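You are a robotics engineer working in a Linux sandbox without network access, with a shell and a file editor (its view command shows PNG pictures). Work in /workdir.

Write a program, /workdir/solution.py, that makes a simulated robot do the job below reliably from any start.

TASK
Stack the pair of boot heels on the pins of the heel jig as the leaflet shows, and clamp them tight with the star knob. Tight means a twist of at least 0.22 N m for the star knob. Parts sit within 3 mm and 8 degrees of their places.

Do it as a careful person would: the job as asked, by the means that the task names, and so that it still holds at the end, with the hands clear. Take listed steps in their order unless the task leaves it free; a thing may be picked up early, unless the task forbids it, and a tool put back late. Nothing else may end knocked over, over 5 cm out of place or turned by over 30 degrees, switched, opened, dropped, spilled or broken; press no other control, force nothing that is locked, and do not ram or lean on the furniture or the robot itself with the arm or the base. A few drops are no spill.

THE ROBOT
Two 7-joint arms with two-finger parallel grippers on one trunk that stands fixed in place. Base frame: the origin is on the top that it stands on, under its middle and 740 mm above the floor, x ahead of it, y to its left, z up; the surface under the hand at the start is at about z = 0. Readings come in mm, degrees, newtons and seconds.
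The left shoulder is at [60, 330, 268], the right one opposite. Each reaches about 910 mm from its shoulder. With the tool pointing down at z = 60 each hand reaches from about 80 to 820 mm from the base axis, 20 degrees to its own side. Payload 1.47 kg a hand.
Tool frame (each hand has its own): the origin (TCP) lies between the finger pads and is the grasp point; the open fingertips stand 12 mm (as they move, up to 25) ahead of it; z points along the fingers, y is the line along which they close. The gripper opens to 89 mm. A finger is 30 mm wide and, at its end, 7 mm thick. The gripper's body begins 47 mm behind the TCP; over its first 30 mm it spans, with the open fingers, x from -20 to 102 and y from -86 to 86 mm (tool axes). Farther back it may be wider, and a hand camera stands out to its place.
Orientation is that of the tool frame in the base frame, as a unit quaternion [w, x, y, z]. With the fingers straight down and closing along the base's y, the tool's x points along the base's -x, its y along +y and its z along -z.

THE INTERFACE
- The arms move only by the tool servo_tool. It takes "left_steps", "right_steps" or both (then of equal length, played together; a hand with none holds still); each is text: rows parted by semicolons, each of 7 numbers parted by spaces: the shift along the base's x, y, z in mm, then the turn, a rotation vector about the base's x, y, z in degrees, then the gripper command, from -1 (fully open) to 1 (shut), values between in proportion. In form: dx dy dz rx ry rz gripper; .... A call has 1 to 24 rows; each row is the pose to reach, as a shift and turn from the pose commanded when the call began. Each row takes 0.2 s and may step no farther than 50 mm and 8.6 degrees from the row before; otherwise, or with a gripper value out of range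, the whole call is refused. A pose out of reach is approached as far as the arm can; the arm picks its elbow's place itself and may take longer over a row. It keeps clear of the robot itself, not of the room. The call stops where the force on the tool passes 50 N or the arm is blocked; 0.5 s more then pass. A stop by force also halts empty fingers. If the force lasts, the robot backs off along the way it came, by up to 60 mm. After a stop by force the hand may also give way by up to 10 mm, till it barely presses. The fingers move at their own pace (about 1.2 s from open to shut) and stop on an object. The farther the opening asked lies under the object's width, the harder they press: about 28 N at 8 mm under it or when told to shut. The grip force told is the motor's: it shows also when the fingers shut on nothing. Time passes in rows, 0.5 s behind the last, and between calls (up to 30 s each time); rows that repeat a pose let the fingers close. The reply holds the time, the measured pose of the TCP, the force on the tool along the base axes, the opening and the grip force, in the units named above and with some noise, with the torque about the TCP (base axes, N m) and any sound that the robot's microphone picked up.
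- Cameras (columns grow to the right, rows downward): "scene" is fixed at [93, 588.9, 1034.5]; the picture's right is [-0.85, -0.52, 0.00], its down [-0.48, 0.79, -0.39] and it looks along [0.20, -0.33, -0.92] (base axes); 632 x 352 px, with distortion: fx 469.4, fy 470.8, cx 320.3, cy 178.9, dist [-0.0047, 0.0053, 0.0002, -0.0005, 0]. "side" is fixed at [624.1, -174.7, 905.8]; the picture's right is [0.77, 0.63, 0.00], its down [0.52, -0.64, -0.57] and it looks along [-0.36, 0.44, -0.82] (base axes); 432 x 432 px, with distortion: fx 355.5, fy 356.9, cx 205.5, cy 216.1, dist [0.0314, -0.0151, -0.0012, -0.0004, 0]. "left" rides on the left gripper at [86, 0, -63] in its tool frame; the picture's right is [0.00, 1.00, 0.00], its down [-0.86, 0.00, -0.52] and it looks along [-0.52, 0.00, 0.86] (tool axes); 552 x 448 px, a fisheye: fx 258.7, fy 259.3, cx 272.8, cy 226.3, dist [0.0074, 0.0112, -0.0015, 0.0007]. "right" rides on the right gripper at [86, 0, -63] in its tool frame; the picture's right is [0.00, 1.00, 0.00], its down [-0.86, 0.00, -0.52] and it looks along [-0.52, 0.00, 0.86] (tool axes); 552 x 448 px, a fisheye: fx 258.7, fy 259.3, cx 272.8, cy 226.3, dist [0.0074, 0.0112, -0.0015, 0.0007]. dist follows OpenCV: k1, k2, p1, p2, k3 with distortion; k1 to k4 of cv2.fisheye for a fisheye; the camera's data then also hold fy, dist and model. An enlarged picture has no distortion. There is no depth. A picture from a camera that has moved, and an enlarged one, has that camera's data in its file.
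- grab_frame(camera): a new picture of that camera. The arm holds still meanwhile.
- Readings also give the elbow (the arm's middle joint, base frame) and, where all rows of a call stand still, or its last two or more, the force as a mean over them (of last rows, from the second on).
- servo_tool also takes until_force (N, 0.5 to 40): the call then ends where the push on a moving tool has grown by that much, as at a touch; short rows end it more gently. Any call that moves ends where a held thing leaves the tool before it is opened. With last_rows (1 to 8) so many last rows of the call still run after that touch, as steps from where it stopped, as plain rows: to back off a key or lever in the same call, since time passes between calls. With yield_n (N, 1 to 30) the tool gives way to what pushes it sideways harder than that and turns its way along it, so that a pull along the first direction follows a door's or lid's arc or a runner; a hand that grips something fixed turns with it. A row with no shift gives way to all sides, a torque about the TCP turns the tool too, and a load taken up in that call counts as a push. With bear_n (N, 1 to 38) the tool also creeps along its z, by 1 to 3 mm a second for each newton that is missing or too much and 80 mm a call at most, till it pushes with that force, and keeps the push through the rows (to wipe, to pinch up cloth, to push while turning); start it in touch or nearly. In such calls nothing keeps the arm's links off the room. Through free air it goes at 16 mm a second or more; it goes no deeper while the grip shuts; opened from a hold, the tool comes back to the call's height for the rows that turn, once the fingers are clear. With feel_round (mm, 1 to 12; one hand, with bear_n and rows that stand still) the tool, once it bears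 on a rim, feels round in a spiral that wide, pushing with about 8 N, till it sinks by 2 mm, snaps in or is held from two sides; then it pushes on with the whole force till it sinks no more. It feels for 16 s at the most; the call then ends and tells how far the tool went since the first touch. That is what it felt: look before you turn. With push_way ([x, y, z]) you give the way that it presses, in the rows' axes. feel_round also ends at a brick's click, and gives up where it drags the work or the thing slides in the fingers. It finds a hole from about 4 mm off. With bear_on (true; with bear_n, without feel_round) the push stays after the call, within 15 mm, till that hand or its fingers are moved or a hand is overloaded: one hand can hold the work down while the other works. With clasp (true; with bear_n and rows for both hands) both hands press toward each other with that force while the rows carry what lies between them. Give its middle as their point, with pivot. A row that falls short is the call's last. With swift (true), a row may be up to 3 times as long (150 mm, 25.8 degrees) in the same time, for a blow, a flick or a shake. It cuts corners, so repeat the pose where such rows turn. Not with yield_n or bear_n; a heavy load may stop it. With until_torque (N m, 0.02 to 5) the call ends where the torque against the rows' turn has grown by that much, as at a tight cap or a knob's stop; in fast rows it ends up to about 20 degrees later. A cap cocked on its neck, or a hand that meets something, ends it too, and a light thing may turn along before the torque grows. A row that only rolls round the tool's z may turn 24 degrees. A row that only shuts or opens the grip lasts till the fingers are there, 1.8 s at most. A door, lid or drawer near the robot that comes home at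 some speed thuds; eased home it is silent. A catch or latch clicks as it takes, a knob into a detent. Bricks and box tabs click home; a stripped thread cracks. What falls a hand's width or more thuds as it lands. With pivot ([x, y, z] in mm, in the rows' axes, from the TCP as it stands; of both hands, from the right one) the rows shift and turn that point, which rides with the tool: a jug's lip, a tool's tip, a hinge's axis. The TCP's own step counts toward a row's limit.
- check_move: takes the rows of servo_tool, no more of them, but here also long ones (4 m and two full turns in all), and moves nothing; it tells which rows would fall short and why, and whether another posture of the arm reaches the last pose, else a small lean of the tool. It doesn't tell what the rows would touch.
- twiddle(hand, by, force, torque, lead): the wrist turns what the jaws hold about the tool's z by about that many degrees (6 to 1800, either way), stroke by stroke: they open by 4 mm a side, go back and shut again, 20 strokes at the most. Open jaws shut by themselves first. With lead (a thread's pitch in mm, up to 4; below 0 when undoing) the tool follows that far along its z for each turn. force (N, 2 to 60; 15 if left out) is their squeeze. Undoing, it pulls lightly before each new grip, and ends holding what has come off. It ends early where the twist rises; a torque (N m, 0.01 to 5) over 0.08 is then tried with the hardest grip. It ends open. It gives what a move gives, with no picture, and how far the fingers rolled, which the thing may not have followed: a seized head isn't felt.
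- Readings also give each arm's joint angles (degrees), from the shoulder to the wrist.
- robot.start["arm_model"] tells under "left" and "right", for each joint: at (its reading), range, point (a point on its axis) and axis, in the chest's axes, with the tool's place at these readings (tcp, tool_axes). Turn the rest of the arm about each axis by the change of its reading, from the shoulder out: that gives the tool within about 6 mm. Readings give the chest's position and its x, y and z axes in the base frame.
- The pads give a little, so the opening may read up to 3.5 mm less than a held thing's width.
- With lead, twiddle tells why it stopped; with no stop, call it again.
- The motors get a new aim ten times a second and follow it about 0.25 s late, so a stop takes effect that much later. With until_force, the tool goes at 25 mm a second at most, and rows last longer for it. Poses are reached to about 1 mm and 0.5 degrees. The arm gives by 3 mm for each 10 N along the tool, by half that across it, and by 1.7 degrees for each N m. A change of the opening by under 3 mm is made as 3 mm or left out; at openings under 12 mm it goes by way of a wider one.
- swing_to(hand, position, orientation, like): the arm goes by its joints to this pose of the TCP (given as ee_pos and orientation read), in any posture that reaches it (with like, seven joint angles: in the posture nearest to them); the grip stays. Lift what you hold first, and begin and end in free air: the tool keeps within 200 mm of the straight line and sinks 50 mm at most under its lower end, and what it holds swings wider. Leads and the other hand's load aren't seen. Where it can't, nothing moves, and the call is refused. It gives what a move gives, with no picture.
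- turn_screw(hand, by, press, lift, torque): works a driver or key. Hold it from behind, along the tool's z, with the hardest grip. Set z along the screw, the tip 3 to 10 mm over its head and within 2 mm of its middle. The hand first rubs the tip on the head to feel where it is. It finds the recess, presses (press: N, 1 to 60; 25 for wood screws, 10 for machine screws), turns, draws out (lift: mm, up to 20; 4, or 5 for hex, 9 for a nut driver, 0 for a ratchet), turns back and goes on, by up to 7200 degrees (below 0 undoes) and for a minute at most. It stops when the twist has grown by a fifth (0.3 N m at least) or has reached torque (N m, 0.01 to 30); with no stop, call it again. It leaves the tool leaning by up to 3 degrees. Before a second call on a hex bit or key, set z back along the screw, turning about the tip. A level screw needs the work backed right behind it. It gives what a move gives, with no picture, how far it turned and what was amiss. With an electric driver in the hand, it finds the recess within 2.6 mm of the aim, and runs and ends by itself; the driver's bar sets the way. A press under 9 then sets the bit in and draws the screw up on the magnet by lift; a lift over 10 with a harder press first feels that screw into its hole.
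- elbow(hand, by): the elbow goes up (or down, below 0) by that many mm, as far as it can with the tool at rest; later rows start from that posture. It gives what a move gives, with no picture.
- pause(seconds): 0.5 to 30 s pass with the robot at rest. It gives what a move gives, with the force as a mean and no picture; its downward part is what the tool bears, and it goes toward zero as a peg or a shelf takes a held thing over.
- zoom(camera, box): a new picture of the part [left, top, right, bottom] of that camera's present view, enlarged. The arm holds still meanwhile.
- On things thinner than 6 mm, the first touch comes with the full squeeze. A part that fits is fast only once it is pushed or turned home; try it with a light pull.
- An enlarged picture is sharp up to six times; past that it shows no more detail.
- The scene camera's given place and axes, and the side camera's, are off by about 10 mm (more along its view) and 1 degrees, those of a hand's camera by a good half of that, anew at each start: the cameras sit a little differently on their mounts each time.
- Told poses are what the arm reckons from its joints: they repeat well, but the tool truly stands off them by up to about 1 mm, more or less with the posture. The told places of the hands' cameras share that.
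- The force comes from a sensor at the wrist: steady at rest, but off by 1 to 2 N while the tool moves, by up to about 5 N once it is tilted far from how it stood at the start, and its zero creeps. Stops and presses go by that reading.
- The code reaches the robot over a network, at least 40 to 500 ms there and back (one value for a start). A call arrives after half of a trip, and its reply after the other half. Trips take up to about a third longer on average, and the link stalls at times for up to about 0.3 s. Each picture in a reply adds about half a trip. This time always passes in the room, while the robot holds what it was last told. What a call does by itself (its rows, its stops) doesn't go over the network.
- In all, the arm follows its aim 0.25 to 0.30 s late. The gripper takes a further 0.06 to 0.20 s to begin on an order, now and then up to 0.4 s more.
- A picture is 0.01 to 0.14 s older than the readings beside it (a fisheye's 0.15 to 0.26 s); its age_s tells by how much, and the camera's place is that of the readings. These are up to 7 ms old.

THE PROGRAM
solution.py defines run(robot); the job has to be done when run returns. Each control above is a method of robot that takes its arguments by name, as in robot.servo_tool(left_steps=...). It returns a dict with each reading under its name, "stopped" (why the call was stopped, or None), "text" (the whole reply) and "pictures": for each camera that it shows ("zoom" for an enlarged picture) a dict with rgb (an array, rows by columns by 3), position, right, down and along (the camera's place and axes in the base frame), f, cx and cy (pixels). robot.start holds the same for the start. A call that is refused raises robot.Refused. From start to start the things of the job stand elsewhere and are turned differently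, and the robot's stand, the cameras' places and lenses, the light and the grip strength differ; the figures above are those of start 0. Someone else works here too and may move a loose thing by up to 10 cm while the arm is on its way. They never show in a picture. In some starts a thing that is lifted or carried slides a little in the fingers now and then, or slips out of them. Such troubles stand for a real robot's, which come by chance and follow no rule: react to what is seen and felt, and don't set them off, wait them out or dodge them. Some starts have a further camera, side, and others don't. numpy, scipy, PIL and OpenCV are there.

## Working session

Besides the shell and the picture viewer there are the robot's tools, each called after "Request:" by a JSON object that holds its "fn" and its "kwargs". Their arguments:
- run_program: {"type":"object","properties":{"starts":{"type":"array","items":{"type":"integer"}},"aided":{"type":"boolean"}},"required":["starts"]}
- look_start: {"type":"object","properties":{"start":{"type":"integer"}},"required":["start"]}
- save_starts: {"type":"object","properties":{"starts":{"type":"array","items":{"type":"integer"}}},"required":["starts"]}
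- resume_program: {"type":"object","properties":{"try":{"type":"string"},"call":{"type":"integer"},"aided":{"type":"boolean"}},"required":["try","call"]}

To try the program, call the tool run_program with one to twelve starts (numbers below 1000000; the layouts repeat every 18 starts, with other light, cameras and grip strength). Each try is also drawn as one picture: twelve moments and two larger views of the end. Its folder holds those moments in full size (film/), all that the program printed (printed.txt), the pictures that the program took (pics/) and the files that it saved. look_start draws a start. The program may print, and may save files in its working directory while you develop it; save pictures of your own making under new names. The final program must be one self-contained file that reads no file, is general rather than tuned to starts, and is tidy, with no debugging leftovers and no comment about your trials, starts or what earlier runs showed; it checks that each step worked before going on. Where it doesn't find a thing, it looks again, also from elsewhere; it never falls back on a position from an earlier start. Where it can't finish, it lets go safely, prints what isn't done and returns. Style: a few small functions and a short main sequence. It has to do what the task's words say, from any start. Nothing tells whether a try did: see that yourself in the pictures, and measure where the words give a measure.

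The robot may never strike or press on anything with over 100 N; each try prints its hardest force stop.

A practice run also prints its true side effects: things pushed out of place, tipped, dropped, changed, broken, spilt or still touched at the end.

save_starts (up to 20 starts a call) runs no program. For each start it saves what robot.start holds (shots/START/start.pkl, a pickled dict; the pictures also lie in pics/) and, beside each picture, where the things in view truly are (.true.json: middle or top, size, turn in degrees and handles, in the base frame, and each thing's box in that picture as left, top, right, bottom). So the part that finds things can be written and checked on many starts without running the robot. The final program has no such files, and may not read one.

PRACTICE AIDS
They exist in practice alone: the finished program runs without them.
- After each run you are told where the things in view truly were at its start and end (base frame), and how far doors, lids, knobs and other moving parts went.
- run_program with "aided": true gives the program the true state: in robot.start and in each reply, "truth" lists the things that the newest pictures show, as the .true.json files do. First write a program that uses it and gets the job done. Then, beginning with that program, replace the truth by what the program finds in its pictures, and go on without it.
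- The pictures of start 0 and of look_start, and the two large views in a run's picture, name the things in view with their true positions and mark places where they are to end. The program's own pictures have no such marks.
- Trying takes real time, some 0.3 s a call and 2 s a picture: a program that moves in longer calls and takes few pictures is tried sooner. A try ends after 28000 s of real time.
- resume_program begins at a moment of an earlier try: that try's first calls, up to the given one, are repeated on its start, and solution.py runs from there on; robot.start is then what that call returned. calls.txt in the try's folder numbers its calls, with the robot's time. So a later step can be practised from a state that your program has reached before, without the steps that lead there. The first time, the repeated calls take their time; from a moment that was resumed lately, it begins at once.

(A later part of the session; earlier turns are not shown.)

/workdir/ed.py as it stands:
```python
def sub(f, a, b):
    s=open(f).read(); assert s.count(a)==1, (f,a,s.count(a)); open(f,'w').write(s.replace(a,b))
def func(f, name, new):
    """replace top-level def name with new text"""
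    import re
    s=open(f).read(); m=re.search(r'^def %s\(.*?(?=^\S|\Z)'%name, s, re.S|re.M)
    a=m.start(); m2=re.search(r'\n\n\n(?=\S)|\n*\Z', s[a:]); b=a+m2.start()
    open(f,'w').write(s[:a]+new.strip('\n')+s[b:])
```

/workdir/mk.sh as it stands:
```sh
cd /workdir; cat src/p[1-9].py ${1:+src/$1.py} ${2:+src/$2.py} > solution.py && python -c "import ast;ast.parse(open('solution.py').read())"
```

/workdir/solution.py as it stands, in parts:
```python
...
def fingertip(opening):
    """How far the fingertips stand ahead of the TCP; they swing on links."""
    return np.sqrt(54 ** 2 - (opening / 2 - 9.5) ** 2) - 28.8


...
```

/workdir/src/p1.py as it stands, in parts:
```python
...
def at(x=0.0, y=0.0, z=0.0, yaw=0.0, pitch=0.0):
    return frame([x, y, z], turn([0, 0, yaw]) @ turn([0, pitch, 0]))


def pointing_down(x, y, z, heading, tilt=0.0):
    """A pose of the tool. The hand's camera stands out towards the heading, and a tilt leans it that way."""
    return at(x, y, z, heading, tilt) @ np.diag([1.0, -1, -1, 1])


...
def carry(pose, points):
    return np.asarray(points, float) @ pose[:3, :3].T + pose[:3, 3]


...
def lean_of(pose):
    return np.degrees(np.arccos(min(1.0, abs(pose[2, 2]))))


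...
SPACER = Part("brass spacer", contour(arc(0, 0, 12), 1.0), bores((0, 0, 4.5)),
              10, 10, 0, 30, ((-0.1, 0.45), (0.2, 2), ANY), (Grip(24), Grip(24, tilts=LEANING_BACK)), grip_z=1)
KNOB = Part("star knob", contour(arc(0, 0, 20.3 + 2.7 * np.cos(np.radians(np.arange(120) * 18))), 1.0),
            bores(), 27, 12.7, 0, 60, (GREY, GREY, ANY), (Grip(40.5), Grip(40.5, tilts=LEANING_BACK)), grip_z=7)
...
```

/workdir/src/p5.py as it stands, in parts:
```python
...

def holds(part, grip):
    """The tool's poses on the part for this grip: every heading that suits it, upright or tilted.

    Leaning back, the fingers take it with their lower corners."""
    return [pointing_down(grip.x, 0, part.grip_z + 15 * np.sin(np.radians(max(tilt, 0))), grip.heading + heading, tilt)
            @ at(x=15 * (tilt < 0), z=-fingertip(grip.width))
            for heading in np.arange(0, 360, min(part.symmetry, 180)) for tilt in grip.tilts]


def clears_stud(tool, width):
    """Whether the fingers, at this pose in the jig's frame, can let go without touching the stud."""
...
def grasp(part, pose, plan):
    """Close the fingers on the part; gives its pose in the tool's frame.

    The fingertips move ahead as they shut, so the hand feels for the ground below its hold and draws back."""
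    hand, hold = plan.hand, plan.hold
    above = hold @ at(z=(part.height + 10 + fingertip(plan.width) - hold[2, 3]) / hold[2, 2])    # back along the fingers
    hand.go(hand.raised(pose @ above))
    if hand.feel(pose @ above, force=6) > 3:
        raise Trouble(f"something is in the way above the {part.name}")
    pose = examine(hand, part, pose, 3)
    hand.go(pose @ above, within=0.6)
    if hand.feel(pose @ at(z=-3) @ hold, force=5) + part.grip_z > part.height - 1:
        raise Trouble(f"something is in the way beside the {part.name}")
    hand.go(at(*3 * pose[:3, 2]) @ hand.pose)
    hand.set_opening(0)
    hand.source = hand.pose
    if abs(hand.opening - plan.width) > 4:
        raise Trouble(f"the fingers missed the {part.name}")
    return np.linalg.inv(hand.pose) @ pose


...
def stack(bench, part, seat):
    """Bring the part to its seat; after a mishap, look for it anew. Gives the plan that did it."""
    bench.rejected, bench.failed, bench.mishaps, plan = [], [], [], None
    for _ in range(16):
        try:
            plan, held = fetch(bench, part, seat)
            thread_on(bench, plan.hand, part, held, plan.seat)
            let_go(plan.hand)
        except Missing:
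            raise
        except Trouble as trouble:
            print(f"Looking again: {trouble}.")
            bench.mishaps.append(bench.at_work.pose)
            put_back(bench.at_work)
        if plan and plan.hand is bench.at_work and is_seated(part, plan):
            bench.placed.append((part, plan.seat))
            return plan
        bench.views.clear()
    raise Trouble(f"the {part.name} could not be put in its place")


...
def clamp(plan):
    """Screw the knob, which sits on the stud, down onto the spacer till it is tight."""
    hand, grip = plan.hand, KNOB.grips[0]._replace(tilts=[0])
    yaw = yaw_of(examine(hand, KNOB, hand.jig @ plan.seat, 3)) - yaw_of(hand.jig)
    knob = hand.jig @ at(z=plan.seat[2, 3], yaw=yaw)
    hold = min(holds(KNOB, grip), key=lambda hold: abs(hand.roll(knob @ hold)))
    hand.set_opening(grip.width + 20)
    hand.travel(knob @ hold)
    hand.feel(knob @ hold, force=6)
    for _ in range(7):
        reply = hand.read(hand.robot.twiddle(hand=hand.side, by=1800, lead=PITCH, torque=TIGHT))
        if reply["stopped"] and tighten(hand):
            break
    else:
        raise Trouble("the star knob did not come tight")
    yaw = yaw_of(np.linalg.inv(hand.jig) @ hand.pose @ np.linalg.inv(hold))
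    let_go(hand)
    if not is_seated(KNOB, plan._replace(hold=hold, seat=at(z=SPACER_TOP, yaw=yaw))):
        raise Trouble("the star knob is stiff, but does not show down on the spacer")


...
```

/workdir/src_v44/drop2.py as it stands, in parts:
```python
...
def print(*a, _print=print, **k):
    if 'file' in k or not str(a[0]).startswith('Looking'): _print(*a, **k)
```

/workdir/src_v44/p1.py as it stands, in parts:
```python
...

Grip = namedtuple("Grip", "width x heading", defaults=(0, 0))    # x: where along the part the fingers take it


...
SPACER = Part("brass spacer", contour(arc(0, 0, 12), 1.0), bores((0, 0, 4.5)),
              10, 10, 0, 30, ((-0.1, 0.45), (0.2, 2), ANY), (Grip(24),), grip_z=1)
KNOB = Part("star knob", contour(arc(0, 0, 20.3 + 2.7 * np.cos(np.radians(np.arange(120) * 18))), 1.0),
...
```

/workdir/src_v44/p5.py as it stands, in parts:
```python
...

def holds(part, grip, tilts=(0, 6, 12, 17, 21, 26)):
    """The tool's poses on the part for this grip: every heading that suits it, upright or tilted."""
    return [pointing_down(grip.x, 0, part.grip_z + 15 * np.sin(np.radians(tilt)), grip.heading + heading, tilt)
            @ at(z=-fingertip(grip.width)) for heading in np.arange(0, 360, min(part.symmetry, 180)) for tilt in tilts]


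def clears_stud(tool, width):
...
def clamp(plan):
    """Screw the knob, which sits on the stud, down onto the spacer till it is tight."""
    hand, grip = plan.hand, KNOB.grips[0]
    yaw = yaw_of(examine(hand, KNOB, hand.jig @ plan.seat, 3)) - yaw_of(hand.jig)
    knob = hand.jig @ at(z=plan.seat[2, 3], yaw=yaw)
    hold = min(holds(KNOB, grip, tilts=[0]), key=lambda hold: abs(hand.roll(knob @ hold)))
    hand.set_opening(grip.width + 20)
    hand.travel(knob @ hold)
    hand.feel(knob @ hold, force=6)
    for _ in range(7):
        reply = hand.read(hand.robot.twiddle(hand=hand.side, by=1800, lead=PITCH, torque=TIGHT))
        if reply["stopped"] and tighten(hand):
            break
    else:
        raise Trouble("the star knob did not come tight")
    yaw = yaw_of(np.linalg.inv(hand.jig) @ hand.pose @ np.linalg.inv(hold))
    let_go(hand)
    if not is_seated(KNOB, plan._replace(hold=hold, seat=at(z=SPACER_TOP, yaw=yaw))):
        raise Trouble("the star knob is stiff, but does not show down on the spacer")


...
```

```bash
cd /workdir && cp src_v44/p1.py src/p1.py && python - <<'EOF'
from ed import *
func('src/p5.py', 'holds', '''
def holds(part, grip, tilts=(0, 6, 12, 17, 21, 26)):
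    """The tool's poses on the part for this grip: every heading that suits it, upright or tilted."""
    return [pointing_down(grip.x, 0, part.grip_z + 15 * np.sin(np.radians(tilt)), grip.heading + heading, tilt)
            @ at(z=-fingertip(grip.width)) for heading in np.arange(0, 360, min(part.symmetry, 180)) for tilt in tilts]
''')
sub('src/p5.py', "    hand, grip = plan.hand, KNOB.grips[0]._replace(tilts=[0])\n", "    hand, grip = plan.hand, KNOB.grips[0]\n")
sub('src/p5.py', "holds(KNOB, grip)", "holds(KNOB, grip, tilts=[0])")
sub('src/p5.py', '''    above = hold @ at(z=(part.height + 10 + fingertip(plan.width) - hold[2, 3]) / hold[2, 2])    # back along the fingers
''', '''    rise = part.height + 10 + fingertip(plan.width) - hold[2, 3]
    above = hold @ at(z=rise / hold[2, 2])    # drawn back along the fingers
''')
EOF
sh mk.sh && awk 'length>120' solution.py; diff final_v44.py solution.py; sh mk.sh dbg resume2
```

```text
432a433
>         self.other = None           # the robot's other hand
514c515,516
<         self.play(self.route(self.pose, goal, step=4)[:24], until_force=force)
---
>         step = max(4, np.linalg.norm(self.pose[:3, 3] - goal[:3, 3]) / 23)
>         self.play(self.route(self.pose, goal, step)[:24], until_force=force)
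520a523,529
>     def raised(self, pose):
>         """The pose at cruising height: straight above, or aslant where the other arm's column stands close.
> 
>         A leaning hand cruises higher, as its fingers dip when it swings upright."""
>         extra = 140 * (1 + pose[2, 2])
>         return self.other.kept_within(at_height(pose, max(pose[2, 3], CRUISE + extra)), 160 + extra)
> 
523c532
<         up, over = (at_height(pose, max(pose[2, 3], CRUISE)) for pose in (self.pose, goal))
---
>         up, over = self.raised(self.pose), self.raised(goal)
548c557
<         stops = [self.pose, *self.waypoints(goal), goal]
---
>         stops = [self.pose, *self.waypoints(goal), goal @ at(z=-20), goal]
575a585
>         self.hands[0].other, self.hands[1].other = self.hands[::-1]
814c824
<             if usable and cost < np.inf and hand.reaches(tool) and hand.reaches(at_height(tool, CRUISE)):
---
>             if usable and cost < np.inf and hand.reaches(tool) and hand.reaches(hand.raised(tool)):
848a859,860
>         if abs(plan.hand.opening - plan.width - 12) > 2:
>             plan.hand.set_opening(plan.width + 12)
851d862
<             plan.hand.set_opening(plan.width + 12)
852a864
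>     bench.rejected.append(pose)
863,864c875,877
<     above = at(z=part.height + 10 - hold[2, 3] + fingertip(plan.width)) @ hold
<     hand.go(at_height(pose @ above, CRUISE))
---
>     rise = part.height + 10 + fingertip(plan.width) - hold[2, 3]
>     above = hold @ at(z=rise / hold[2, 2])    # drawn back along the fingers
>     hand.go(hand.raised(pose @ above))
887c900,903
<     hand.source, bench.failed[-1] = hand.pose, putting
---
>     hand.source = hand.pose
>     if hand.opening < plan.width / 2:
>         raise Trouble(f"the fingers missed the {part.name}")
>     bench.failed[-1] = putting
902d917
<     bench.rejected.append(seen.pose)
904a920
>         bench.rejected.append(seen.pose)
905a922
>         bench.rejected.pop()
908d924
<     bench.rejected.pop()
919c935
<     hand.go(at_height(hand.pose, max(CRUISE, hand.pose[2, 3])))
---
>     hand.go(hand.raised(hand.pose))
```

Request:
{"fn": "resume_program", "kwargs": {"try": "044_start101", "call": 349}}

```text
start 101: the program ran to its end; ended at 2129 s after 957 calls; force stops 0; side effects: none; picture: runs/053_start101/film.png
truly, at the start (base frame, mm): rubber top piece middle [460.0, 394.0, 25.0], turned -99.0 degrees; rubber top piece middle [163.0, -102.0, 25.0], turned -116.0 degrees; dark leather lift middle [359.0, 311.0, 24.0], turned -93.0 degrees; dark leather lift middle [208.0, -22.0, 24.0], turned -119.0 degrees; pale leather lift middle [368.0, 403.0, 24.0], turned -96.0 degrees; pale leather lift middle [243.0, -147.0, 24.0], turned -119.0 degrees; fibre seat lift middle [450.0, 302.0, 24.0], turned -96.0 degrees; fibre seat lift middle [288.0, -67.0, 24.0], turned -122.0 degrees; press plate middle [437.0, 154.0, 18.0], turned -96.0 degrees; brass spacer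 middle [126.0, 201.0, 5.0], turned -66.0 degrees; star knob middle [466.0, -26.0, 14.0], turned -96.0 degrees; lift board middle [409.0, 353.0, 11.0], turned -96.0 degrees; lift board middle [225.0, -84.0, 11.0], turned -119.0 degrees; wooden block middle [437.0, 154.0, 7.0], turned -96.0 degrees; heel leaflet middle [632.0, 90.0, 133.0], turned -90.0 degrees
truly, at the end (base frame, mm): rubber top piece middle [319.0, 133.0, 15.0], turned -90.0 degrees; rubber top piece middle [319.0, 47.0, 15.0], turned -90.0 degrees; dark leather lift middle [319.0, 133.0, 22.0], turned -90.0 degrees; dark leather lift middle [319.0, 47.0, 22.0], turned -90.0 degrees; pale leather lift middle [318.0, 133.0, 28.0], turned -90.0 degrees; pale leather lift middle [318.0, 47.0, 28.0], turned -90.0 degrees; fibre seat lift middle [318.0, 133.0, 34.0], turned -90.0 degrees; fibre seat lift middle [318.0, 47.0, 34.0], turned -90.0 degrees; press plate middle [319.0, 90.0, 41.0], turned -90.0 degrees; brass spacer middle [54.0, 249.0, 5.0], turned -27.0 degrees; star knob middle [466.0, -26.0, 14.0], turned -96.0 degrees
Looking again: the fingers missed the brass spacer.
Looking again: the fingers missed the brass spacer.
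Looking again: the brass spacer is out of reach.
Looking again: the brass spacer is out of reach.
Looking again: the brass spacer is out of reach.
Looking again: the brass spacer is out of reach.
Looking again: the brass spacer is out of reach.
Looking again: the brass spacer is out of reach.
Looking again: the brass spacer is out of reach.
Looking again: the brass spacer is out of reach.
Looking again: the brass spacer is out of reach.
Looking again: the brass spacer is out of reach.
Looking again: the brass spacer is out of reach.
Looking again: the brass spacer is out of reach.
Looking again: the brass spacer is out of reach.
Looking again: the brass spacer is out of reach.
  _run(_Count(robot))
    ~~~~^^^^^^^^^^^^^^^
  File "solution.py", line 1193, in _run
    plan = stack(bench, part, seat)
  File "solution.py", line 1029, in stack
    raise Trouble(f"the {part.name} could not be put in its place")
<run_path>.Trouble: the brass spacer could not be put in its place
```

```bash
cd /workdir && cut -c1-200 runs/053_start101/dbg.txt | head -50
```

```text
 18   607 cal right [ 4.69  0.51 -1.96  0.34  0.76 -0.39] [319.8   90.78] -0.06
 32   631 survey ['right']
 32   631 FIND brass spacer 0.88 [ 68.   239.57   0.  ] 15
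 35   639   plan right cost 140 w 24 head -45 tilt 26 seat 60
 37   641   exam 0.99 [ 68.09 240.09   0.14] [0.23 0.48 0.14 0.   0.   4.17] lean 0
 39   648   feel left [-0.16  0.29 -0.08] F [-0.7  0.2 -0.5]
 41   650   exam 0.90 [ 68.46 239.66   0.58] [ 0.2  -0.52  0.45  0.    0.   -4.13] lean 0
 44   655     stopped: stopped in row 5 (right hand): the force on the tool changed by as much as was asked; the commanded pose now lies on the row's line, as far along as t
 44   655   feel left [-0.76 -0.88  1.34] F [-0.4  0.9 -0.5]
 46   658     stopped: stopped in row 2 (right hand): the held thing left the tool; the commanded pose is now the measured one
 46   658   !! grasp the fingers missed the brass spacer
 46   658   !! fetch the fingers missed the brass spacer
 64   689 survey ['right']
 64   689 FIND brass spacer 0.89 [ 56.   240.77   0.  ] 15
118   716   plan right cost 306 w 24 head -45 tilt 26 seat 60
120   717   exam 1.00 [ 56.85 241.74   0.3 ] [ 1.07  0.72  0.3   0.    0.   -3.89] lean 0
122   725   feel left [-0.29 -0.34 -0.34] F [-0.6  0.4 -0.8]
124   726   exam 0.96 [ 57.05 241.33   0.72] [ 0.12 -0.45  0.42  0.    0.   -0.41] lean 0
129   735     stopped: stopped in row 5 (right hand): the force on the tool changed by as much as was asked; the commanded pose now lies on the row's line, as far along as t
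129   735   feel left [0.26 0.23 1.31] F [-0.7 -0.1 -0.3]
131   738     stopped: stopped in row 1 (right hand): the held thing left the tool; the commanded pose is now the measured one
131   738   !! grasp the fingers missed the brass spacer
131   738   !! fetch the fingers missed the brass spacer
149   771 survey ['right']
165   799 cal left [-0.48  1.32  5.15  0.16  0.34  0.31] [318.53  89.65] -0.29
177   817   FALLEN? [ 58.   248.81   0.  ] ['0.73 L98 w34', '0.72 L96 w145']
177   817 FIND brass spacer 0.73 [ 54.1  249.59   8.96] 137
189   826   !! choose the brass spacer is out of reach
189   826   !! turn_up the brass spacer is out of reach
189   826   !! fetch the brass spacer is out of reach
205   858 survey ['right']
218   881   FALLEN? [ 56.   250.42   0.  ] ['0.77 L96 w143', '0.69 L83 w-148']
218   881 FIND brass spacer 0.77 [ 53.54 250.08   8.68] -118
230   890   !! choose the brass spacer is out of reach
230   890   !! turn_up the brass spacer is out of reach
230   890   !! fetch the brass spacer is out of reach
246   921 survey ['right']
259   946   FALLEN? [ 56.   250.79   0.  ] ['0.77 L96 w144', '0.70 L85 w-151']
259   946 FIND brass spacer 0.77 [ 53.41 250.23   8.63] -116
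271   954   !! choose the brass spacer is out of reach
271   954   !! turn_up the brass spacer is out of reach
271   954   !! fetch the brass spacer is out of reach
287   988 survey ['right']
299  1008   FALLEN? [ 317.03 -302.3    46.05] []
311  1032   FALLEN? [ 262.51 -346.89   20.31] []
323  1056   FALLEN? [ 263.44 -435.4    20.29] []
335  1081   FALLEN? [ 359.8 -330.1    0. ] []
342  1097 survey ['right', 'left']
354  1117   FALLEN? [ 54.  249.9   0. ] ['0.78 L98 w142', '0.72 L97 w30']
354  1117 FIND brass spacer 0.78 [ 53.05 250.45   7.86] -116
```

```bash
cd /workdir && python - <<'EOF'
from ed import *
sub('src/p1.py', '''Grip = namedtuple("Grip", "width x heading", defaults=(0, 0))    # x: where along the part the fingers take it
''', '''TILTS = (0, 6, 12, 17, 21, 26)
Grip = namedtuple("Grip", "width x heading tilts", defaults=(0, 0, TILTS))    # x: where along the part it is taken
''')
sub('src/p1.py', '''(Grip(24),), grip_z=1)''', '''(Grip(24, tilts=(*TILTS, -50)),), grip_z=1)''')
func('src/p5.py', 'holds', '''
def holds(part, grip):
    """The tool's poses on the part for this grip: every heading that suits it, upright or tilted.

    The spacer is so low that tilted fingertips take it towards their lower corners."""
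    for heading, tilt in product(grip.heading + np.arange(0, 360, min(part.symmetry, 180)), grip.tilts):
        aside = np.clip(0.4 * tilt, -15, 15) if part is SPACER else 0
        z = part.grip_z + (15 - abs(aside)) * np.sin(np.radians(tilt))
        yield pointing_down(grip.x, 0, z, heading, tilt) @ at(x=-aside, z=-fingertip(grip.width))
''')
sub('src/p5.py', "    hand, grip = plan.hand, KNOB.grips[0]\n", "    hand, grip = plan.hand, KNOB.grips[0]._replace(tilts=[0])\n")
sub('src/p5.py', "holds(KNOB, grip, tilts=[0])", "holds(KNOB, grip)")
EOF
sh mk.sh && awk 'length>120' solution.py; python - <<'EOF'
import solution as S, numpy as np
np.set_printoptions(precision=1, suppress=True)
for h in list(S.holds(S.SPACER, S.SPACER.grips[0]))[:7]:
    print(round(S.lean_of(h)), S.carry(h, [[x,0,S.fingertip(24)] for x in (-15,15)])[:, [0,2]].ravel())
EOF
sed -i 's/^def _run(robot):\n    bench, steps/&/' src/resume2.py; sh mk.sh dbg resume2; sed -i 's/for _ in range(16):/for _ in range(4):/' solution.py
```

```text
0 [-15.   1.  15.   1.]
6 [-17.3   4.1  12.5   1. ]
12 [-19.4   7.2  10.    1. ]
17 [-20.8   9.8   7.8   1. ]
21 [-21.8  11.8   6.2   1. ]
26 [-22.8  14.2   4.1   1. ]
50 [ 0.   1.  19.3 24. ]
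```

Request:
{"fn": "resume_program", "kwargs": {"try": "044_start101", "call": 349}}

```text
start 101: the program ran to its end; ended at 936 s after 124 calls; force stops 0; side effects: none; picture: runs/054_start101/film.png
truly, at the start (base frame, mm): rubber top piece middle [460.0, 394.0, 25.0], turned -99.0 degrees; rubber top piece middle [163.0, -102.0, 25.0], turned -116.0 degrees; dark leather lift middle [359.0, 311.0, 24.0], turned -93.0 degrees; dark leather lift middle [208.0, -22.0, 24.0], turned -119.0 degrees; pale leather lift middle [368.0, 403.0, 24.0], turned -96.0 degrees; pale leather lift middle [243.0, -147.0, 24.0], turned -119.0 degrees; fibre seat lift middle [450.0, 302.0, 24.0], turned -96.0 degrees; fibre seat lift middle [288.0, -67.0, 24.0], turned -122.0 degrees; press plate middle [437.0, 154.0, 18.0], turned -96.0 degrees; brass spacer middle [126.0, 201.0, 5.0], turned -66.0 degrees; star knob middle [466.0, -26.0, 14.0], turned -96.0 degrees; lift board middle [409.0, 353.0, 11.0], turned -96.0 degrees; lift board middle [225.0, -84.0, 11.0], turned -119.0 degrees; wooden block middle [437.0, 154.0, 7.0], turned -96.0 degrees; heel leaflet middle [632.0, 90.0, 133.0], turned -90.0 degrees
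truly, at the end (base frame, mm): rubber top piece middle [319.0, 133.0, 16.0], turned -90.0 degrees; rubber top piece middle [319.0, 47.0, 15.0], turned -90.0 degrees; dark leather lift middle [319.0, 133.0, 22.0], turned -90.0 degrees; dark leather lift middle [319.0, 47.0, 22.0], turned -90.0 degrees; pale leather lift middle [318.0, 133.0, 28.0], turned -90.0 degrees; pale leather lift middle [318.0, 47.0, 28.0], turned -90.0 degrees; fibre seat lift middle [318.0, 133.0, 34.0], turned -90.0 degrees; fibre seat lift middle [318.0, 47.0, 34.0], turned -90.0 degrees; press plate middle [319.0, 90.0, 41.0], turned -90.0 degrees; brass spacer middle [319.0, 90.0, 50.0], turned -107.0 degrees; star knob middle [318.0, 90.0, 68.0], turned 113.0 degrees; wooden block middle [437.0, 154.0, 7.0], turned -96.0 degrees; lift board middle [225.0, -84.0, 11.0], turned -119.0 degrees; lift board middle [409.0, 353.0, 11.0], turned -96.0 degrees; heel leaflet middle [632.0, 90.0, 133.0], turned -90.0 degrees; hook punch middle [315.0, -302.0, 31.0], turned 90.0 degrees
```

```bash
cd /workdir && cut -c1-200 runs/054_start101/dbg.txt | head -50
```

```text
 18   610 cal right [ 5.04  0.49 -1.86  0.36  0.7  -0.4 ] [319.88  90.59] -0.08
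 32   635 survey ['right']
 32   635 FIND brass spacer 0.89 [ 68.   239.61   0.  ] 15
 46   649   plan right cost 167 w 24 head 105 tilt 50 seat 60
 48   650   exam 1.00 [ 67.91 239.24  -0.14] [-0.18 -0.34 -0.14  0.    0.    0.03] lean 0
 50   659   feel left [0.4  0.43 0.2 ] F [-0.4  0.9 -0.9]
 52   661   exam 0.98 [ 67.77 238.86   0.95] [-0.23 -0.33  1.09  0.    0.   -0.4 ] lean 0
 54   665     stopped: stopped in row 8 (right hand): the force on the tool changed by as much as was asked; the commanded pose now lies on the row's line, as far along as t
 54   665   feel left [-0.   -0.96  1.5 ] F [-0.7  0.3 -0.3]
 56   668   grasp w 23.0
 60   675   jig 0.77 [-0.14 -0.55  0.45  0.    0.   -0.01]
 63   679   inhand 1.00 [ 1.63  0.78 -0.17  0.02 -1.62 -0.17] w 23.0
 63   679     F [-0.7, -0.4, -1.5] [ 0.15 -0.14 -0.08]
 68   687   feel left [-0.21 -0.11  0.19] F [-0.5 -0.3 -1.3]
 73   693   seated True 0.89 [ 0.14 -0.41  0.97  0.02  0.03 -0.18]
 73   693 FIND star knob 0.87 [466.   -23.88   0.  ] 23
 77   703   plan right cost 26 w 40.5 head 143 tilt 0 seat 60
 79   704   exam 0.95 [466.96 -25.15   1.1 ] [ 0.37 -1.55  1.1   0.    0.    0.23] lean 0
 80   708   feel left [ 0.14  0.55 -0.12] F [-0.8  0.3 -0.5]
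 82   710   exam 0.91 [467.01 -25.57   0.84] [-0.11 -0.4  -0.25  0.    0.    0.07] lean 0
 87   718   feel left [-0.01 -0.13 -0.86] F [-0.9  0.3 -0.8]
 89   722   grasp w 40.0
 94   730   jig 0.53 [ 0.91  0.82  1.56  0.    0.   -0.08]
 97   733   inhand 0.94 [-0.16  2.65  0.4   0.87  0.07  0.25] w 40.0
 97   733     F [-0.8, 0.2, -1.2] [-0.04 -0.12 -0.02]
102   741   feel left [-1.62 -0.15  0.44] F [-2.7  0.6  0.1]
106   745   seated True 0.85 [-0.84 -0.33  1.6   0.15  0.4  -0.09]
108   747   exam 0.85 [319.36  91.27  63.28] [-0.84 -0.12  1.78  0.    0.    0.04] lean 0
110   751   feel left [-0.18 -0.39 -0.02] F [-0.8  0.2 -1. ]
111   818     twiddle 1060.0 [318.0, 90.3, 90.8]
112   883     twiddle 900.0 [318.2, 90.0, 89.1]
113   920     twiddle 257.0 [318.2, 91.2, 89.4]
113   920     stopped: the twist at the wrist rose to the torque asked for
120   931   TWIST True [-0.04 -0.01  0.31  0.45  0.53  0.48  0.44 -0.04]
124   935   seated True 0.95 [-0.99 -0.12  0.51  0.78  0.25  1.43]
124   935 DONE
124   935 END max left elbow 306.0
```

```bash
cd /workdir && sh mk.sh && awk 'length>120' solution.py; wc -l solution.py; python -m pyflakes solution.py 2>&1 | head -5; grep -c "range(16)" solution.py; cp solution.py final_v55.py; cp -r src src_v55
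```

```text
1089 solution.py
python3.13: No module named pyflakes
1
```

Request:
{"fn": "run_program", "kwargs": {"starts": [108,109,110,111,112,113,114,115,116,117,118,119]}}

```text
start 108: the program ran to its end; ended at 877 s after 421 calls; force stops 0; side effects: none; picture: runs/055_start108/film.png
truly, at the start (base frame, mm): rubber top piece middle [264.0, 489.0, 25.0], turned -75.0 degrees; rubber top piece middle [166.0, -65.0, 25.0], turned -96.0 degrees; dark leather lift middle [206.0, 372.0, 24.0], turned -69.0 degrees; dark leather lift middle [181.0, 26.0, 24.0], turned -99.0 degrees; pale leather lift middle [176.0, 460.0, 24.0], turned -72.0 degrees; pale leather lift middle [257.0, -80.0, 24.0], turned -99.0 degrees; fibre seat lift middle [292.0, 401.0, 24.0], turned -72.0 degrees; fibre seat lift middle [271.0, 11.0, 24.0], turned -102.0 degrees; press plate middle [428.0, 125.0, 18.0], turned -120.0 degrees; brass spacer middle [487.0, -88.0, 5.0], turned 70.0 degrees; star knob middle [423.0, 280.0, 14.0], turned -68.0 degrees; wooden block middle [428.0, 125.0, 7.0], turned -120.0 degrees; lift board middle [234.0, 431.0, 11.0], turned -72.0 degrees; lift board middle [218.0, -27.0, 11.0], turned -99.0 degrees; heel leaflet middle [621.0, 245.0, 133.0], turned -91.0 degrees; die spring middle [421.0, -202.0, 31.0], turned 90.0 degrees
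truly, at the end (base frame, mm): rubber top piece middle [318.0, 233.0, 16.0], turned -90.0 degrees; rubber top piece middle [319.0, 147.0, 15.0], turned -90.0 degrees; dark leather lift middle [319.0, 233.0, 22.0], turned -90.0 degrees; dark leather lift middle [318.0, 147.0, 22.0], turned -90.0 degrees; pale leather lift middle [319.0, 233.0, 28.0], turned -89.0 degrees; pale leather lift middle [319.0, 147.0, 28.0], turned -90.0 degrees; fibre seat lift middle [318.0, 233.0, 34.0], turned -91.0 degrees; fibre seat lift middle [318.0, 147.0, 34.0], turned -90.0 degrees; press plate middle [318.0, 190.0, 41.0], turned -90.0 degrees; brass spacer middle [319.0, 189.0, 50.0], turned -58.0 degrees; star knob middle [318.0, 190.0, 68.0], turned 165.0 degrees
Both heels are stacked and clamped tight.

start 109: the program ran to its end; ended at 759 s after 401 calls; force stops 0; side effects: none; picture: runs/055_start109/film.png
truly, at the start (base frame, mm): rubber top piece middle [272.0, 580.0, 25.0], turned -105.0 degrees; rubber top piece middle [251.0, 19.0, 25.0], turned -79.0 degrees; dark leather lift middle [162.0, 509.0, 24.0], turned -99.0 degrees; dark leather lift middle [238.0, 110.0, 24.0], turned -82.0 degrees; pale leather lift middle [181.0, 599.0, 24.0], turned -102.0 degrees; pale leather lift middle [342.0, 32.0, 24.0], turned -82.0 degrees; fibre seat lift middle [252.0, 490.0, 24.0], turned -102.0 degrees; fibre seat lift middle [328.0, 123.0, 24.0], turned -85.0 degrees; press plate middle [394.0, 430.0, 18.0], turned -69.0 degrees; brass spacer middle [224.0, 394.0, 5.0], turned 86.0 degrees; star knob middle [547.0, 51.0, 14.0], turned 177.0 degrees; lift board middle [289.0, 71.0, 11.0], turned -82.0 degrees; die spring middle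 [421.0, -102.0, 31.0], turned 90.0 degrees; hook punch middle [315.0, -102.0, 31.0], turned 90.0 degrees; nylon collar middle [365.0, -102.0, 14.0], turned 90.0 degrees; eyelet punch middle [315.0, -146.0, 31.0], turned 90.0 degrees
truly, at the end (base frame, mm): rubber top piece middle [319.0, 333.0, 16.0], turned -91.0 degrees; rubber top piece middle [318.0, 247.0, 15.0], turned -90.0 degrees; dark leather lift middle [319.0, 333.0, 22.0], turned -90.0 degrees; dark leather lift middle [318.0, 247.0, 22.0], turned -89.0 degrees; pale leather lift middle [318.0, 333.0, 28.0], turned -90.0 degrees; pale leather lift middle [318.0, 247.0, 28.0], turned -90.0 degrees; fibre seat lift middle [318.0, 333.0, 34.0], turned -90.0 degrees; fibre seat lift middle [318.0, 247.0, 34.0], turned -90.0 degrees; press plate middle [318.0, 290.0, 41.0], turned -91.0 degrees; brass spacer middle [318.0, 289.0, 50.0], turned 70.0 degrees; star knob middle [318.0, 290.0, 68.0], turned -10.0 degrees
Both heels are stacked and clamped tight.

start 110: the program ran to its end; ended at 718 s after 396 calls; force stops 0; side effects: none; picture: runs/055_start110/film.png
truly, at the start (base frame, mm): rubber top piece middle [263.0, 203.0, 25.0], turned -102.0 degrees; rubber top piece middle [260.0, -331.0, 25.0], turned -82.0 degrees; dark leather lift middle [157.0, 127.0, 24.0], turned -96.0 degrees; dark leather lift middle [252.0, -239.0, 24.0], turned -85.0 degrees; pale leather lift middle [171.0, 218.0, 24.0], turned -99.0 degrees; pale leather lift middle [351.0, -322.0, 24.0], turned -85.0 degrees; fibre seat lift middle [248.0, 113.0, 24.0], turned -99.0 degrees; fibre seat lift middle [343.0, -231.0, 24.0], turned -88.0 degrees; press plate middle [381.0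, 13.0, 18.0], turned -68.0 degrees; brass spacer middle [116.0, -107.0, 5.0], turned -159.0 degrees; star knob middle [136.0, -26.0, 14.0], turned -125.0 degrees; heel leaflet middle [574.0, -60.0, 133.0], turned -88.0 degrees; wooden block middle [381.0, 13.0, 7.0], turned -68.0 degrees; lift board middle [301.0, -281.0, 11.0], turned -85.0 degrees; lift board middle [209.0, 165.0, 11.0], turned -99.0 degrees
truly, at the end (base frame, mm): rubber top piece middle [268.0, -17.0, 16.0], turned -90.0 degrees; rubber top piece middle [269.0, -103.0, 15.0], turned -90.0 degrees; dark leather lift middle [269.0, -17.0, 22.0], turned -90.0 degrees; dark leather lift middle [269.0, -103.0, 22.0], turned -90.0 degrees; pale leather lift middle [268.0, -17.0, 28.0], turned -90.0 degrees; pale leather lift middle [268.0, -103.0, 28.0], turned -89.0 degrees; fibre seat lift middle [268.0, -17.0, 34.0], turned -90.0 degrees; fibre seat lift middle [268.0, -103.0, 34.0], turned -90.0 degrees; press plate middle [269.0, -60.0, 41.0], turned -90.0 degrees; brass spacer middle [269.0, -61.0, 50.0], turned -116.0 degrees; star knob middle [268.0, -60.0, 68.0], turned 172.0 degrees
Both heels are stacked and clamped tight.

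start 111: the program ran to its end; ended at 775 s after 452 calls; force stops 0; side effects: none; picture: runs/055_start111/film.png
truly, at the start (base frame, mm): rubber top piece middle [340.0, 322.0, 25.0], turned -71.0 degrees; rubber top piece middle [196.0, -300.0, 25.0], turned -89.0 degrees; dark leather lift middle [289.0, 203.0, 24.0], turned -65.0 degrees; dark leather lift middle [200.0, -208.0, 24.0], turned -92.0 degrees; pale leather lift middle [254.0, 288.0, 24.0], turned -68.0 degrees; pale leather lift middle [288.0, -304.0, 24.0], turned -92.0 degrees; fibre seat lift middle [374.0, 236.0, 24.0], turned -68.0 degrees; fibre seat lift middle [291.0, -212.0, 24.0], turned -95.0 degrees; press plate middle [421.0, 41.0, 18.0], turned -86.0 degrees; brass spacer middle [434.0, -108.0, 5.0], turned 105.0 degrees; star knob middle [386.0, -171.0, 14.0], turned 179.0 degrees; heel leaflet middle [581.0, 39.0, 133.0], turned -88.0 degrees; wooden block middle [421.0, 41.0, 7.0], turned -86.0 degrees; lift board middle [314.0, 262.0, 11.0], turned -68.0 degrees; lift board middle [243.0, -256.0, 11.0], turned -92.0 degrees
truly, at the end (base frame, mm): rubber top piece middle [319.0, 33.0, 16.0], turned -90.0 degrees; rubber top piece middle [319.0, -53.0, 15.0], turned -90.0 degrees; dark leather lift middle [319.0, 33.0, 22.0], turned -90.0 degrees; dark leather lift middle [318.0, -53.0, 22.0], turned -90.0 degrees; pale leather lift middle [319.0, 33.0, 28.0], turned -90.0 degrees; pale leather lift middle [318.0, -53.0, 28.0], turned -90.0 degrees; fibre seat lift middle [318.0, 33.0, 34.0], turned -90.0 degrees; fibre seat lift middle [318.0, -53.0, 34.0], turned -91.0 degrees; press plate middle [318.0, -11.0, 41.0], turned -90.0 degrees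; brass spacer middle [319.0, -11.0, 50.0], turned 66.0 degrees; star knob middle [318.0, -10.0, 68.0], turned 113.0 degrees
Looking again: the right arm stopped: stopped in row 4 (right hand): the held thing left the tool; the commanded pose is now the measured one.
Both heels are stacked and clamped tight.

start 112: the program ran to its end; ended at 937 s after 460 calls; force stops 0; side effects: none; picture: runs/055_start112/film.png
truly, at the start (base frame, mm): rubber top piece middle [326.0, 260.0, 25.0], turned -101.0 degrees; rubber top piece middle [256.0, -321.0, 25.0], turned -96.0 degrees; dark leather lift middle [221.0, 182.0, 24.0], turned -95.0 degrees; dark leather lift middle [269.0, -230.0, 24.0], turned -99.0 degrees; pale leather lift middle [234.0, 273.0, 24.0], turned -98.0 degrees; pale leather lift middle [346.0, -335.0, 24.0], turned -99.0 degrees; fibre seat lift middle [312.0, 169.0, 24.0], turned -98.0 degrees; fibre seat lift middle [360.0, -244.0, 24.0], turned -102.0 degrees; press plate middle [387.0, -35.0, 18.0], turned -88.0 degrees; brass spacer middle [164.0, -178.0, 5.0], turned -57.0 degrees; star knob middle [117.0, 58.0, 14.0], turned 27.0 degrees; heel leaflet middle [549.0, -103.0, 133.0], turned -90.0 degrees; lift board middle [273.0, 221.0, 11.0], turned -98.0 degrees; wooden block middle [387.0, -35.0, 7.0], turned -88.0 degrees
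truly, at the end (base frame, mm): rubber top piece middle [269.0, -17.0, 16.0], turned -90.0 degrees; rubber top piece middle [269.0, -103.0, 15.0], turned -90.0 degrees; dark leather lift middle [269.0, -17.0, 22.0], turned -90.0 degrees; dark leather lift middle [269.0, -103.0, 22.0], turned -90.0 degrees; pale leather lift middle [268.0, -17.0, 28.0], turned -90.0 degrees; pale leather lift middle [268.0, -103.0, 28.0], turned -90.0 degrees; fibre seat lift middle [268.0, -17.0, 34.0], turned -90.0 degrees; fibre seat lift middle [268.0, -103.0, 34.0], turned -89.0 degrees; press plate middle [268.0, -60.0, 41.0], turned -90.0 degrees; brass spacer middle [268.0, -60.0, 50.0], turned -44.0 degrees; star knob middle [268.0, -60.0, 68.0], turned -10.0 degrees
Looking again: the right arm stopped: stopped in row 1 (right hand): the held thing left the tool; the commanded pose is now the measured one.
Looking again: the star knob is not where it was seen.
Both heels are stacked and clamped tight.

start 113: the program ran to its end; ended at 750 s after 400 calls; force stops 0; side effects: none; picture: runs/055_start113/film.png
truly, at the start (base frame, mm): rubber top piece middle [303.0, 349.0, 25.0], turned -90.0 degrees; rubber top piece middle [173.0, -207.0, 25.0], turned -82.0 degrees; dark leather lift middle [217.0, 252.0, 24.0], turned -84.0 degrees; dark leather lift middle [164.0, -116.0, 24.0], turned -85.0 degrees; pale leather lift middle [211.0, 344.0, 24.0], turned -87.0 degrees; pale leather lift middle [264.0, -200.0, 24.0], turned -85.0 degrees; fibre seat lift middle [308.0, 258.0, 24.0], turned -87.0 degrees; fibre seat lift middle [256.0, -108.0, 24.0], turned -88.0 degrees; press plate middle [427.0, 119.0, 18.0], turned -112.0 degrees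; brass spacer middle [507.0, -156.0, 5.0], turned -145.0 degrees; star knob middle [357.0, -56.0, 14.0], turned 123.0 degrees; heel leaflet middle [619.0, 105.0, 133.0], turned -91.0 degrees; wooden block middle [427.0, 119.0, 7.0], turned -112.0 degrees; lift board middle [260.0, 301.0, 11.0], turned -87.0 degrees
truly, at the end (base frame, mm): rubber top piece middle [319.0, 133.0, 15.0], turned -90.0 degrees; rubber top piece middle [319.0, 47.0, 16.0], turned -90.0 degrees; dark leather lift middle [319.0, 133.0, 22.0], turned -90.0 degrees; dark leather lift middle [318.0, 47.0, 22.0], turned -90.0 degrees; pale leather lift middle [318.0, 133.0, 28.0], turned -90.0 degrees; pale leather lift middle [318.0, 47.0, 28.0], turned -90.0 degrees; fibre seat lift middle [318.0, 133.0, 34.0], turned -90.0 degrees; fibre seat lift middle [318.0, 47.0, 34.0], turned -90.0 degrees; press plate middle [317.0, 91.0, 41.0], turned -90.0 degrees; brass spacer middle [319.0, 90.0, 50.0], turned 96.0 degrees; star knob middle [318.0, 90.0, 69.0], turned -158.0 degrees
Both heels are stacked and clamped tight.

start 114: the program ran to its end; ended at 772 s after 381 calls; force stops 0; side effects: none; picture: runs/055_start114/film.png
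truly, at the start (base frame, mm): rubber top piece middle [241.0, 232.0, 25.0], turned -89.0 degrees; rubber top piece middle [191.0, -315.0, 25.0], turned -102.0 degrees; dark leather lift middle [156.0, 134.0, 24.0], turned -83.0 degrees; dark leather lift middle [214.0, -226.0, 24.0], turned -105.0 degrees; pale leather lift middle [149.0, 226.0, 24.0], turned -86.0 degrees; pale leather lift middle [280.0, -338.0, 24.0], turned -105.0 degrees; fibre seat lift middle [247.0, 141.0, 24.0], turned -86.0 degrees; fibre seat lift middle [303.0, -249.0, 24.0], turned -108.0 degrees; press plate middle [370.0, 2.0, 18.0], turned -64.0 degrees; brass spacer middle [418.0, -119.0, 5.0], turned -42.0 degrees; star knob middle [407.0, -199.0, 14.0], turned 15.0 degrees; heel leaflet middle [569.0, -97.0, 133.0], turned -91.0 degrees; wooden block middle [370.0, 2.0, 7.0], turned -64.0 degrees; lift board middle [198.0, 183.0, 11.0], turned -86.0 degrees; lift board middle [247.0, -282.0, 11.0], turned -105.0 degrees
truly, at the end (base frame, mm): rubber top piece middle [269.0, -17.0, 15.0], turned -90.0 degrees; rubber top piece middle [269.0, -103.0, 15.0], turned -90.0 degrees; dark leather lift middle [269.0, -17.0, 22.0], turned -90.0 degrees; dark leather lift middle [269.0, -103.0, 22.0], turned -90.0 degrees; pale leather lift middle [269.0, -17.0, 28.0], turned -90.0 degrees; pale leather lift middle [268.0, -103.0, 28.0], turned -90.0 degrees; fibre seat lift middle [268.0, -17.0, 34.0], turned -90.0 degrees; fibre seat lift middle [268.0, -103.0, 34.0], turned -90.0 degrees; press plate middle [269.0, -59.0, 41.0], turned -90.0 degrees; brass spacer middle [268.0, -60.0, 50.0], turned -166.0 degrees; star knob middle [268.0, -60.0, 69.0], turned 65.0 degrees
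Both heels are stacked and clamped tight.

start 115: the program ran to its end; ended at 727 s after 417 calls; force stops 0; side effects: none; picture: runs/055_start115/film.png
truly, at the start (base frame, mm): rubber top piece middle [274.0, 412.0, 25.0], turned -80.0 degrees; rubber top piece middle [351.0, -188.0, 25.0], turned -63.0 degrees; dark leather lift middle [205.0, 301.0, 24.0], turned -74.0 degrees; dark leather lift middle [313.0, -104.0, 24.0], turned -66.0 degrees; pale leather lift middle [184.0, 390.0, 24.0], turned -77.0 degrees; pale leather lift middle [434.0, -150.0, 24.0], turned -66.0 degrees; fibre seat lift middle [294.0, 322.0, 24.0], turned -77.0 degrees; fibre seat lift middle [396.0, -66.0, 24.0], turned -69.0 degrees; press plate middle [430.0, 147.0, 18.0], turned -81.0 degrees; brass spacer middle [187.0, -22.0, 5.0], turned 9.0 degrees; star knob middle [443.0, 311.0, 14.0], turned -156.0 degrees; heel leaflet middle [616.0, 104.0, 133.0], turned -92.0 degrees; wooden block middle [430.0, 147.0, 7.0], turned -81.0 degrees; lift board middle [373.0, -127.0, 11.0], turned -66.0 degrees; lift board middle [239.0, 356.0, 11.0], turned -77.0 degrees
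truly, at the end (base frame, mm): rubber top piece middle [319.0, 133.0, 16.0], turned -90.0 degrees; rubber top piece middle [319.0, 47.0, 15.0], turned -90.0 degrees; dark leather lift middle [319.0, 133.0, 22.0], turned -90.0 degrees; dark leather lift middle [319.0, 47.0, 22.0], turned -90.0 degrees; pale leather lift middle [318.0, 133.0, 28.0], turned -90.0 degrees; pale leather lift middle [318.0, 47.0, 28.0], turned -90.0 degrees; fibre seat lift middle [318.0, 133.0, 34.0], turned -90.0 degrees; fibre seat lift middle [318.0, 47.0, 34.0], turned -90.0 degrees; press plate middle [317.0, 90.0, 41.0], turned -90.0 degrees; brass spacer middle [318.0, 90.0, 50.0], turned -1.0 degrees; star knob middle [318.0, 90.0, 68.0], turned -67.0 degrees
Both heels are stacked and clamped tight.

start 116: the program ran to its end; ended at 756 s after 386 calls; force stops 0; side effects: none; picture: runs/055_start116/film.png
truly, at the start (base frame, mm): rubber top piece middle [307.0, 219.0, 25.0], turned -95.0 degrees; rubber top piece middle [227.0, -329.0, 25.0], turned -87.0 degrees; dark leather lift middle [212.0, 131.0, 24.0], turned -89.0 degrees; dark leather lift middle [226.0, -237.0, 24.0], turned -90.0 degrees; pale leather lift middle [215.0, 223.0, 24.0], turned -92.0 degrees; pale leather lift middle [319.0, -329.0, 24.0], turned -90.0 degrees; fibre seat lift middle [303.0, 127.0, 24.0], turned -92.0 degrees; fibre seat lift middle [318.0, -237.0, 24.0], turned -93.0 degrees; press plate middle [406.0, -27.0, 18.0], turned -93.0 degrees; brass spacer middle [401.0, -263.0, 5.0], turned 143.0 degrees; star knob middle [142.0, 11.0, 14.0], turned 29.0 degrees; heel leaflet middle [582.0, -60.0, 133.0], turned -90.0 degrees; wooden block middle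 [406.0, -27.0, 7.0], turned -93.0 degrees; lift board middle [259.0, 175.0, 11.0], turned -92.0 degrees; lift board middle [272.0, -283.0, 11.0], turned -90.0 degrees
truly, at the end (base frame, mm): rubber top piece middle [269.0, -17.0, 16.0], turned -90.0 degrees; rubber top piece middle [269.0, -103.0, 15.0], turned -89.0 degrees; dark leather lift middle [269.0, -17.0, 22.0], turned -90.0 degrees; dark leather lift middle [269.0, -103.0, 22.0], turned -90.0 degrees; pale leather lift middle [269.0, -17.0, 28.0], turned -90.0 degrees; pale leather lift middle [268.0, -103.0, 28.0], turned -91.0 degrees; fibre seat lift middle [268.0, -17.0, 34.0], turned -90.0 degrees; fibre seat lift middle [268.0, -103.0, 34.0], turned -91.0 degrees; press plate middle [268.0, -59.0, 41.0], turned -90.0 degrees; brass spacer middle [268.0, -60.0, 50.0], turned 44.0 degrees; star knob middle [268.0, -60.0, 68.0], turned -10.0 degrees
Both heels are stacked and clamped tight.

start 117: the program ran to its end; ended at 832 s after 439 calls; force stops 0; side effects: none; picture: runs/055_start117/film.png
truly, at the start (base frame, mm): rubber top piece middle [411.0, 314.0, 25.0], turned -93.0 degrees; rubber top piece middle [232.0, -262.0, 25.0], turned -98.0 degrees; dark leather lift middle [319.0, 223.0, 24.0], turned -87.0 degrees; dark leather lift middle [250.0, -171.0, 24.0], turned -101.0 degrees; pale leather lift middle [319.0, 314.0, 24.0], turned -90.0 degrees; pale leather lift middle [322.0, -279.0, 24.0], turned -101.0 degrees; fibre seat lift middle [410.0, 222.0, 24.0], turned -90.0 degrees; fibre seat lift middle [339.0, -189.0, 24.0], turned -104.0 degrees; press plate middle [416.0, 82.0, 18.0], turned -85.0 degrees; brass spacer middle [90.0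, 181.0, 5.0], turned 82.0 degrees; star knob middle [455.0, -52.0, 14.0], turned 68.0 degrees; heel leaflet middle [612.0, -63.0, 133.0], turned -93.0 degrees; lift board middle [364.0, 268.0, 11.0], turned -90.0 degrees; wooden block middle [416.0, 82.0, 7.0], turned -85.0 degrees; lift board middle [285.0, -225.0, 11.0], turned -101.0 degrees
truly, at the end (base frame, mm): rubber top piece middle [319.0, 33.0, 16.0], turned -90.0 degrees; rubber top piece middle [319.0, -53.0, 15.0], turned -90.0 degrees; dark leather lift middle [319.0, 33.0, 22.0], turned -90.0 degrees; dark leather lift middle [319.0, -53.0, 22.0], turned -90.0 degrees; pale leather lift middle [318.0, 33.0, 28.0], turned -90.0 degrees; pale leather lift middle [318.0, -53.0, 28.0], turned -90.0 degrees; fibre seat lift middle [318.0, 33.0, 34.0], turned -90.0 degrees; fibre seat lift middle [318.0, -53.0, 34.0], turned -90.0 degrees; press plate middle [319.0, -11.0, 41.0], turned -90.0 degrees; brass spacer middle [319.0, -10.0, 50.0], turned 135.0 degrees; star knob middle [318.0, -10.0, 68.0], turned -141.0 degrees
Looking again: the right arm stopped: stopped in row 10 (right hand): the held thing left the tool; the commanded pose is now the measured one.
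Both heels are stacked and clamped tight.

start 118: the program ran to its end; ended at 821 s after 401 calls; force stops 0; side effects: none; picture: runs/055_start118/film.png
truly, at the start (base frame, mm): rubber top piece middle [312.0, 330.0, 25.0], turned -68.0 degrees; rubber top piece middle [350.0, -296.0, 25.0], turned -74.0 degrees; dark leather lift middle [268.0, 208.0, 24.0], turned -62.0 degrees; dark leather lift middle [329.0, -206.0, 24.0], turned -77.0 degrees; pale leather lift middle [229.0, 291.0, 24.0], turned -65.0 degrees; pale leather lift middle [439.0, -275.0, 24.0], turned -77.0 degrees; fibre seat lift middle [351.0, 247.0, 24.0], turned -65.0 degrees; fibre seat lift middle [418.0, -185.0, 24.0], turned -80.0 degrees; press plate middle [436.0, 33.0, 18.0], turned -92.0 degrees; brass spacer middle [496.0, -56.0, 5.0], turned 159.0 degrees; star knob middle [91.0, -201.0, 14.0], turned -58.0 degrees; heel leaflet middle [626.0, -20.0, 133.0], turned -90.0 degrees; wooden block middle [436.0, 33.0, 7.0], turned -92.0 degrees; lift board middle [290.0, 269.0, 11.0], turned -65.0 degrees; lift board middle [383.0, -241.0, 11.0], turned -77.0 degrees
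truly, at the end (base frame, mm): rubber top piece middle [319.0, 33.0, 16.0], turned -90.0 degrees; rubber top piece middle [319.0, -53.0, 15.0], turned -90.0 degrees; dark leather lift middle [319.0, 33.0, 22.0], turned -90.0 degrees; dark leather lift middle [319.0, -53.0, 22.0], turned -90.0 degrees; pale leather lift middle [318.0, 33.0, 28.0], turned -90.0 degrees; pale leather lift middle [318.0, -53.0, 28.0], turned -90.0 degrees; fibre seat lift middle [318.0, 33.0, 34.0], turned -90.0 degrees; fibre seat lift middle [318.0, -53.0, 34.0], turned -90.0 degrees; press plate middle [318.0, -10.0, 41.0], turned -90.0 degrees; brass spacer middle [318.0, -11.0, 50.0], turned 43.0 degrees; star knob middle [318.0, -10.0, 68.0], turned -130.0 degrees
Both heels are stacked and clamped tight.

start 119: the program ran to its end; ended at 862 s after 471 calls; force stops 0; side effects: none; picture: runs/055_start119/film.png
truly, at the start (base frame, mm): rubber top piece middle [460.0, 394.0, 25.0], turned -99.0 degrees; rubber top piece middle [163.0, -102.0, 25.0], turned -116.0 degrees; dark leather lift middle [359.0, 311.0, 24.0], turned -93.0 degrees; dark leather lift middle [208.0, -22.0, 24.0], turned -119.0 degrees; pale leather lift middle [368.0, 403.0, 24.0], turned -96.0 degrees; pale leather lift middle [243.0, -147.0, 24.0], turned -119.0 degrees; fibre seat lift middle [450.0, 302.0, 24.0], turned -96.0 degrees; fibre seat lift middle [288.0, -67.0, 24.0], turned -122.0 degrees; press plate middle [437.0, 154.0, 18.0], turned -96.0 degrees; brass spacer middle [126.0, 201.0, 5.0], turned -66.0 degrees; star knob middle [466.0, -26.0, 14.0], turned -96.0 degrees; heel leaflet middle [632.0, 90.0, 133.0], turned -90.0 degrees; lift board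 middle [225.0, -84.0, 11.0], turned -119.0 degrees; lift board middle [409.0, 353.0, 11.0], turned -96.0 degrees; die spring middle [421.0, -302.0, 31.0], turned 90.0 degrees
truly, at the end (base frame, mm): rubber top piece middle [319.0, 133.0, 16.0], turned -90.0 degrees; rubber top piece middle [319.0, 47.0, 15.0], turned -90.0 degrees; dark leather lift middle [319.0, 133.0, 22.0], turned -90.0 degrees; dark leather lift middle [319.0, 47.0, 22.0], turned -90.0 degrees; pale leather lift middle [319.0, 133.0, 28.0], turned -90.0 degrees; pale leather lift middle [318.0, 47.0, 28.0], turned -90.0 degrees; fibre seat lift middle [318.0, 133.0, 34.0], turned -90.0 degrees; fibre seat lift middle [318.0, 47.0, 34.0], turned -90.0 degrees; press plate middle [318.0, 90.0, 41.0], turned -90.0 degrees; brass spacer middle [317.0, 89.0, 50.0], turned 69.0 degrees; star knob middle [318.0, 90.0, 68.0], turned 39.0 degrees
Both heels are stacked and clamped tight.
```

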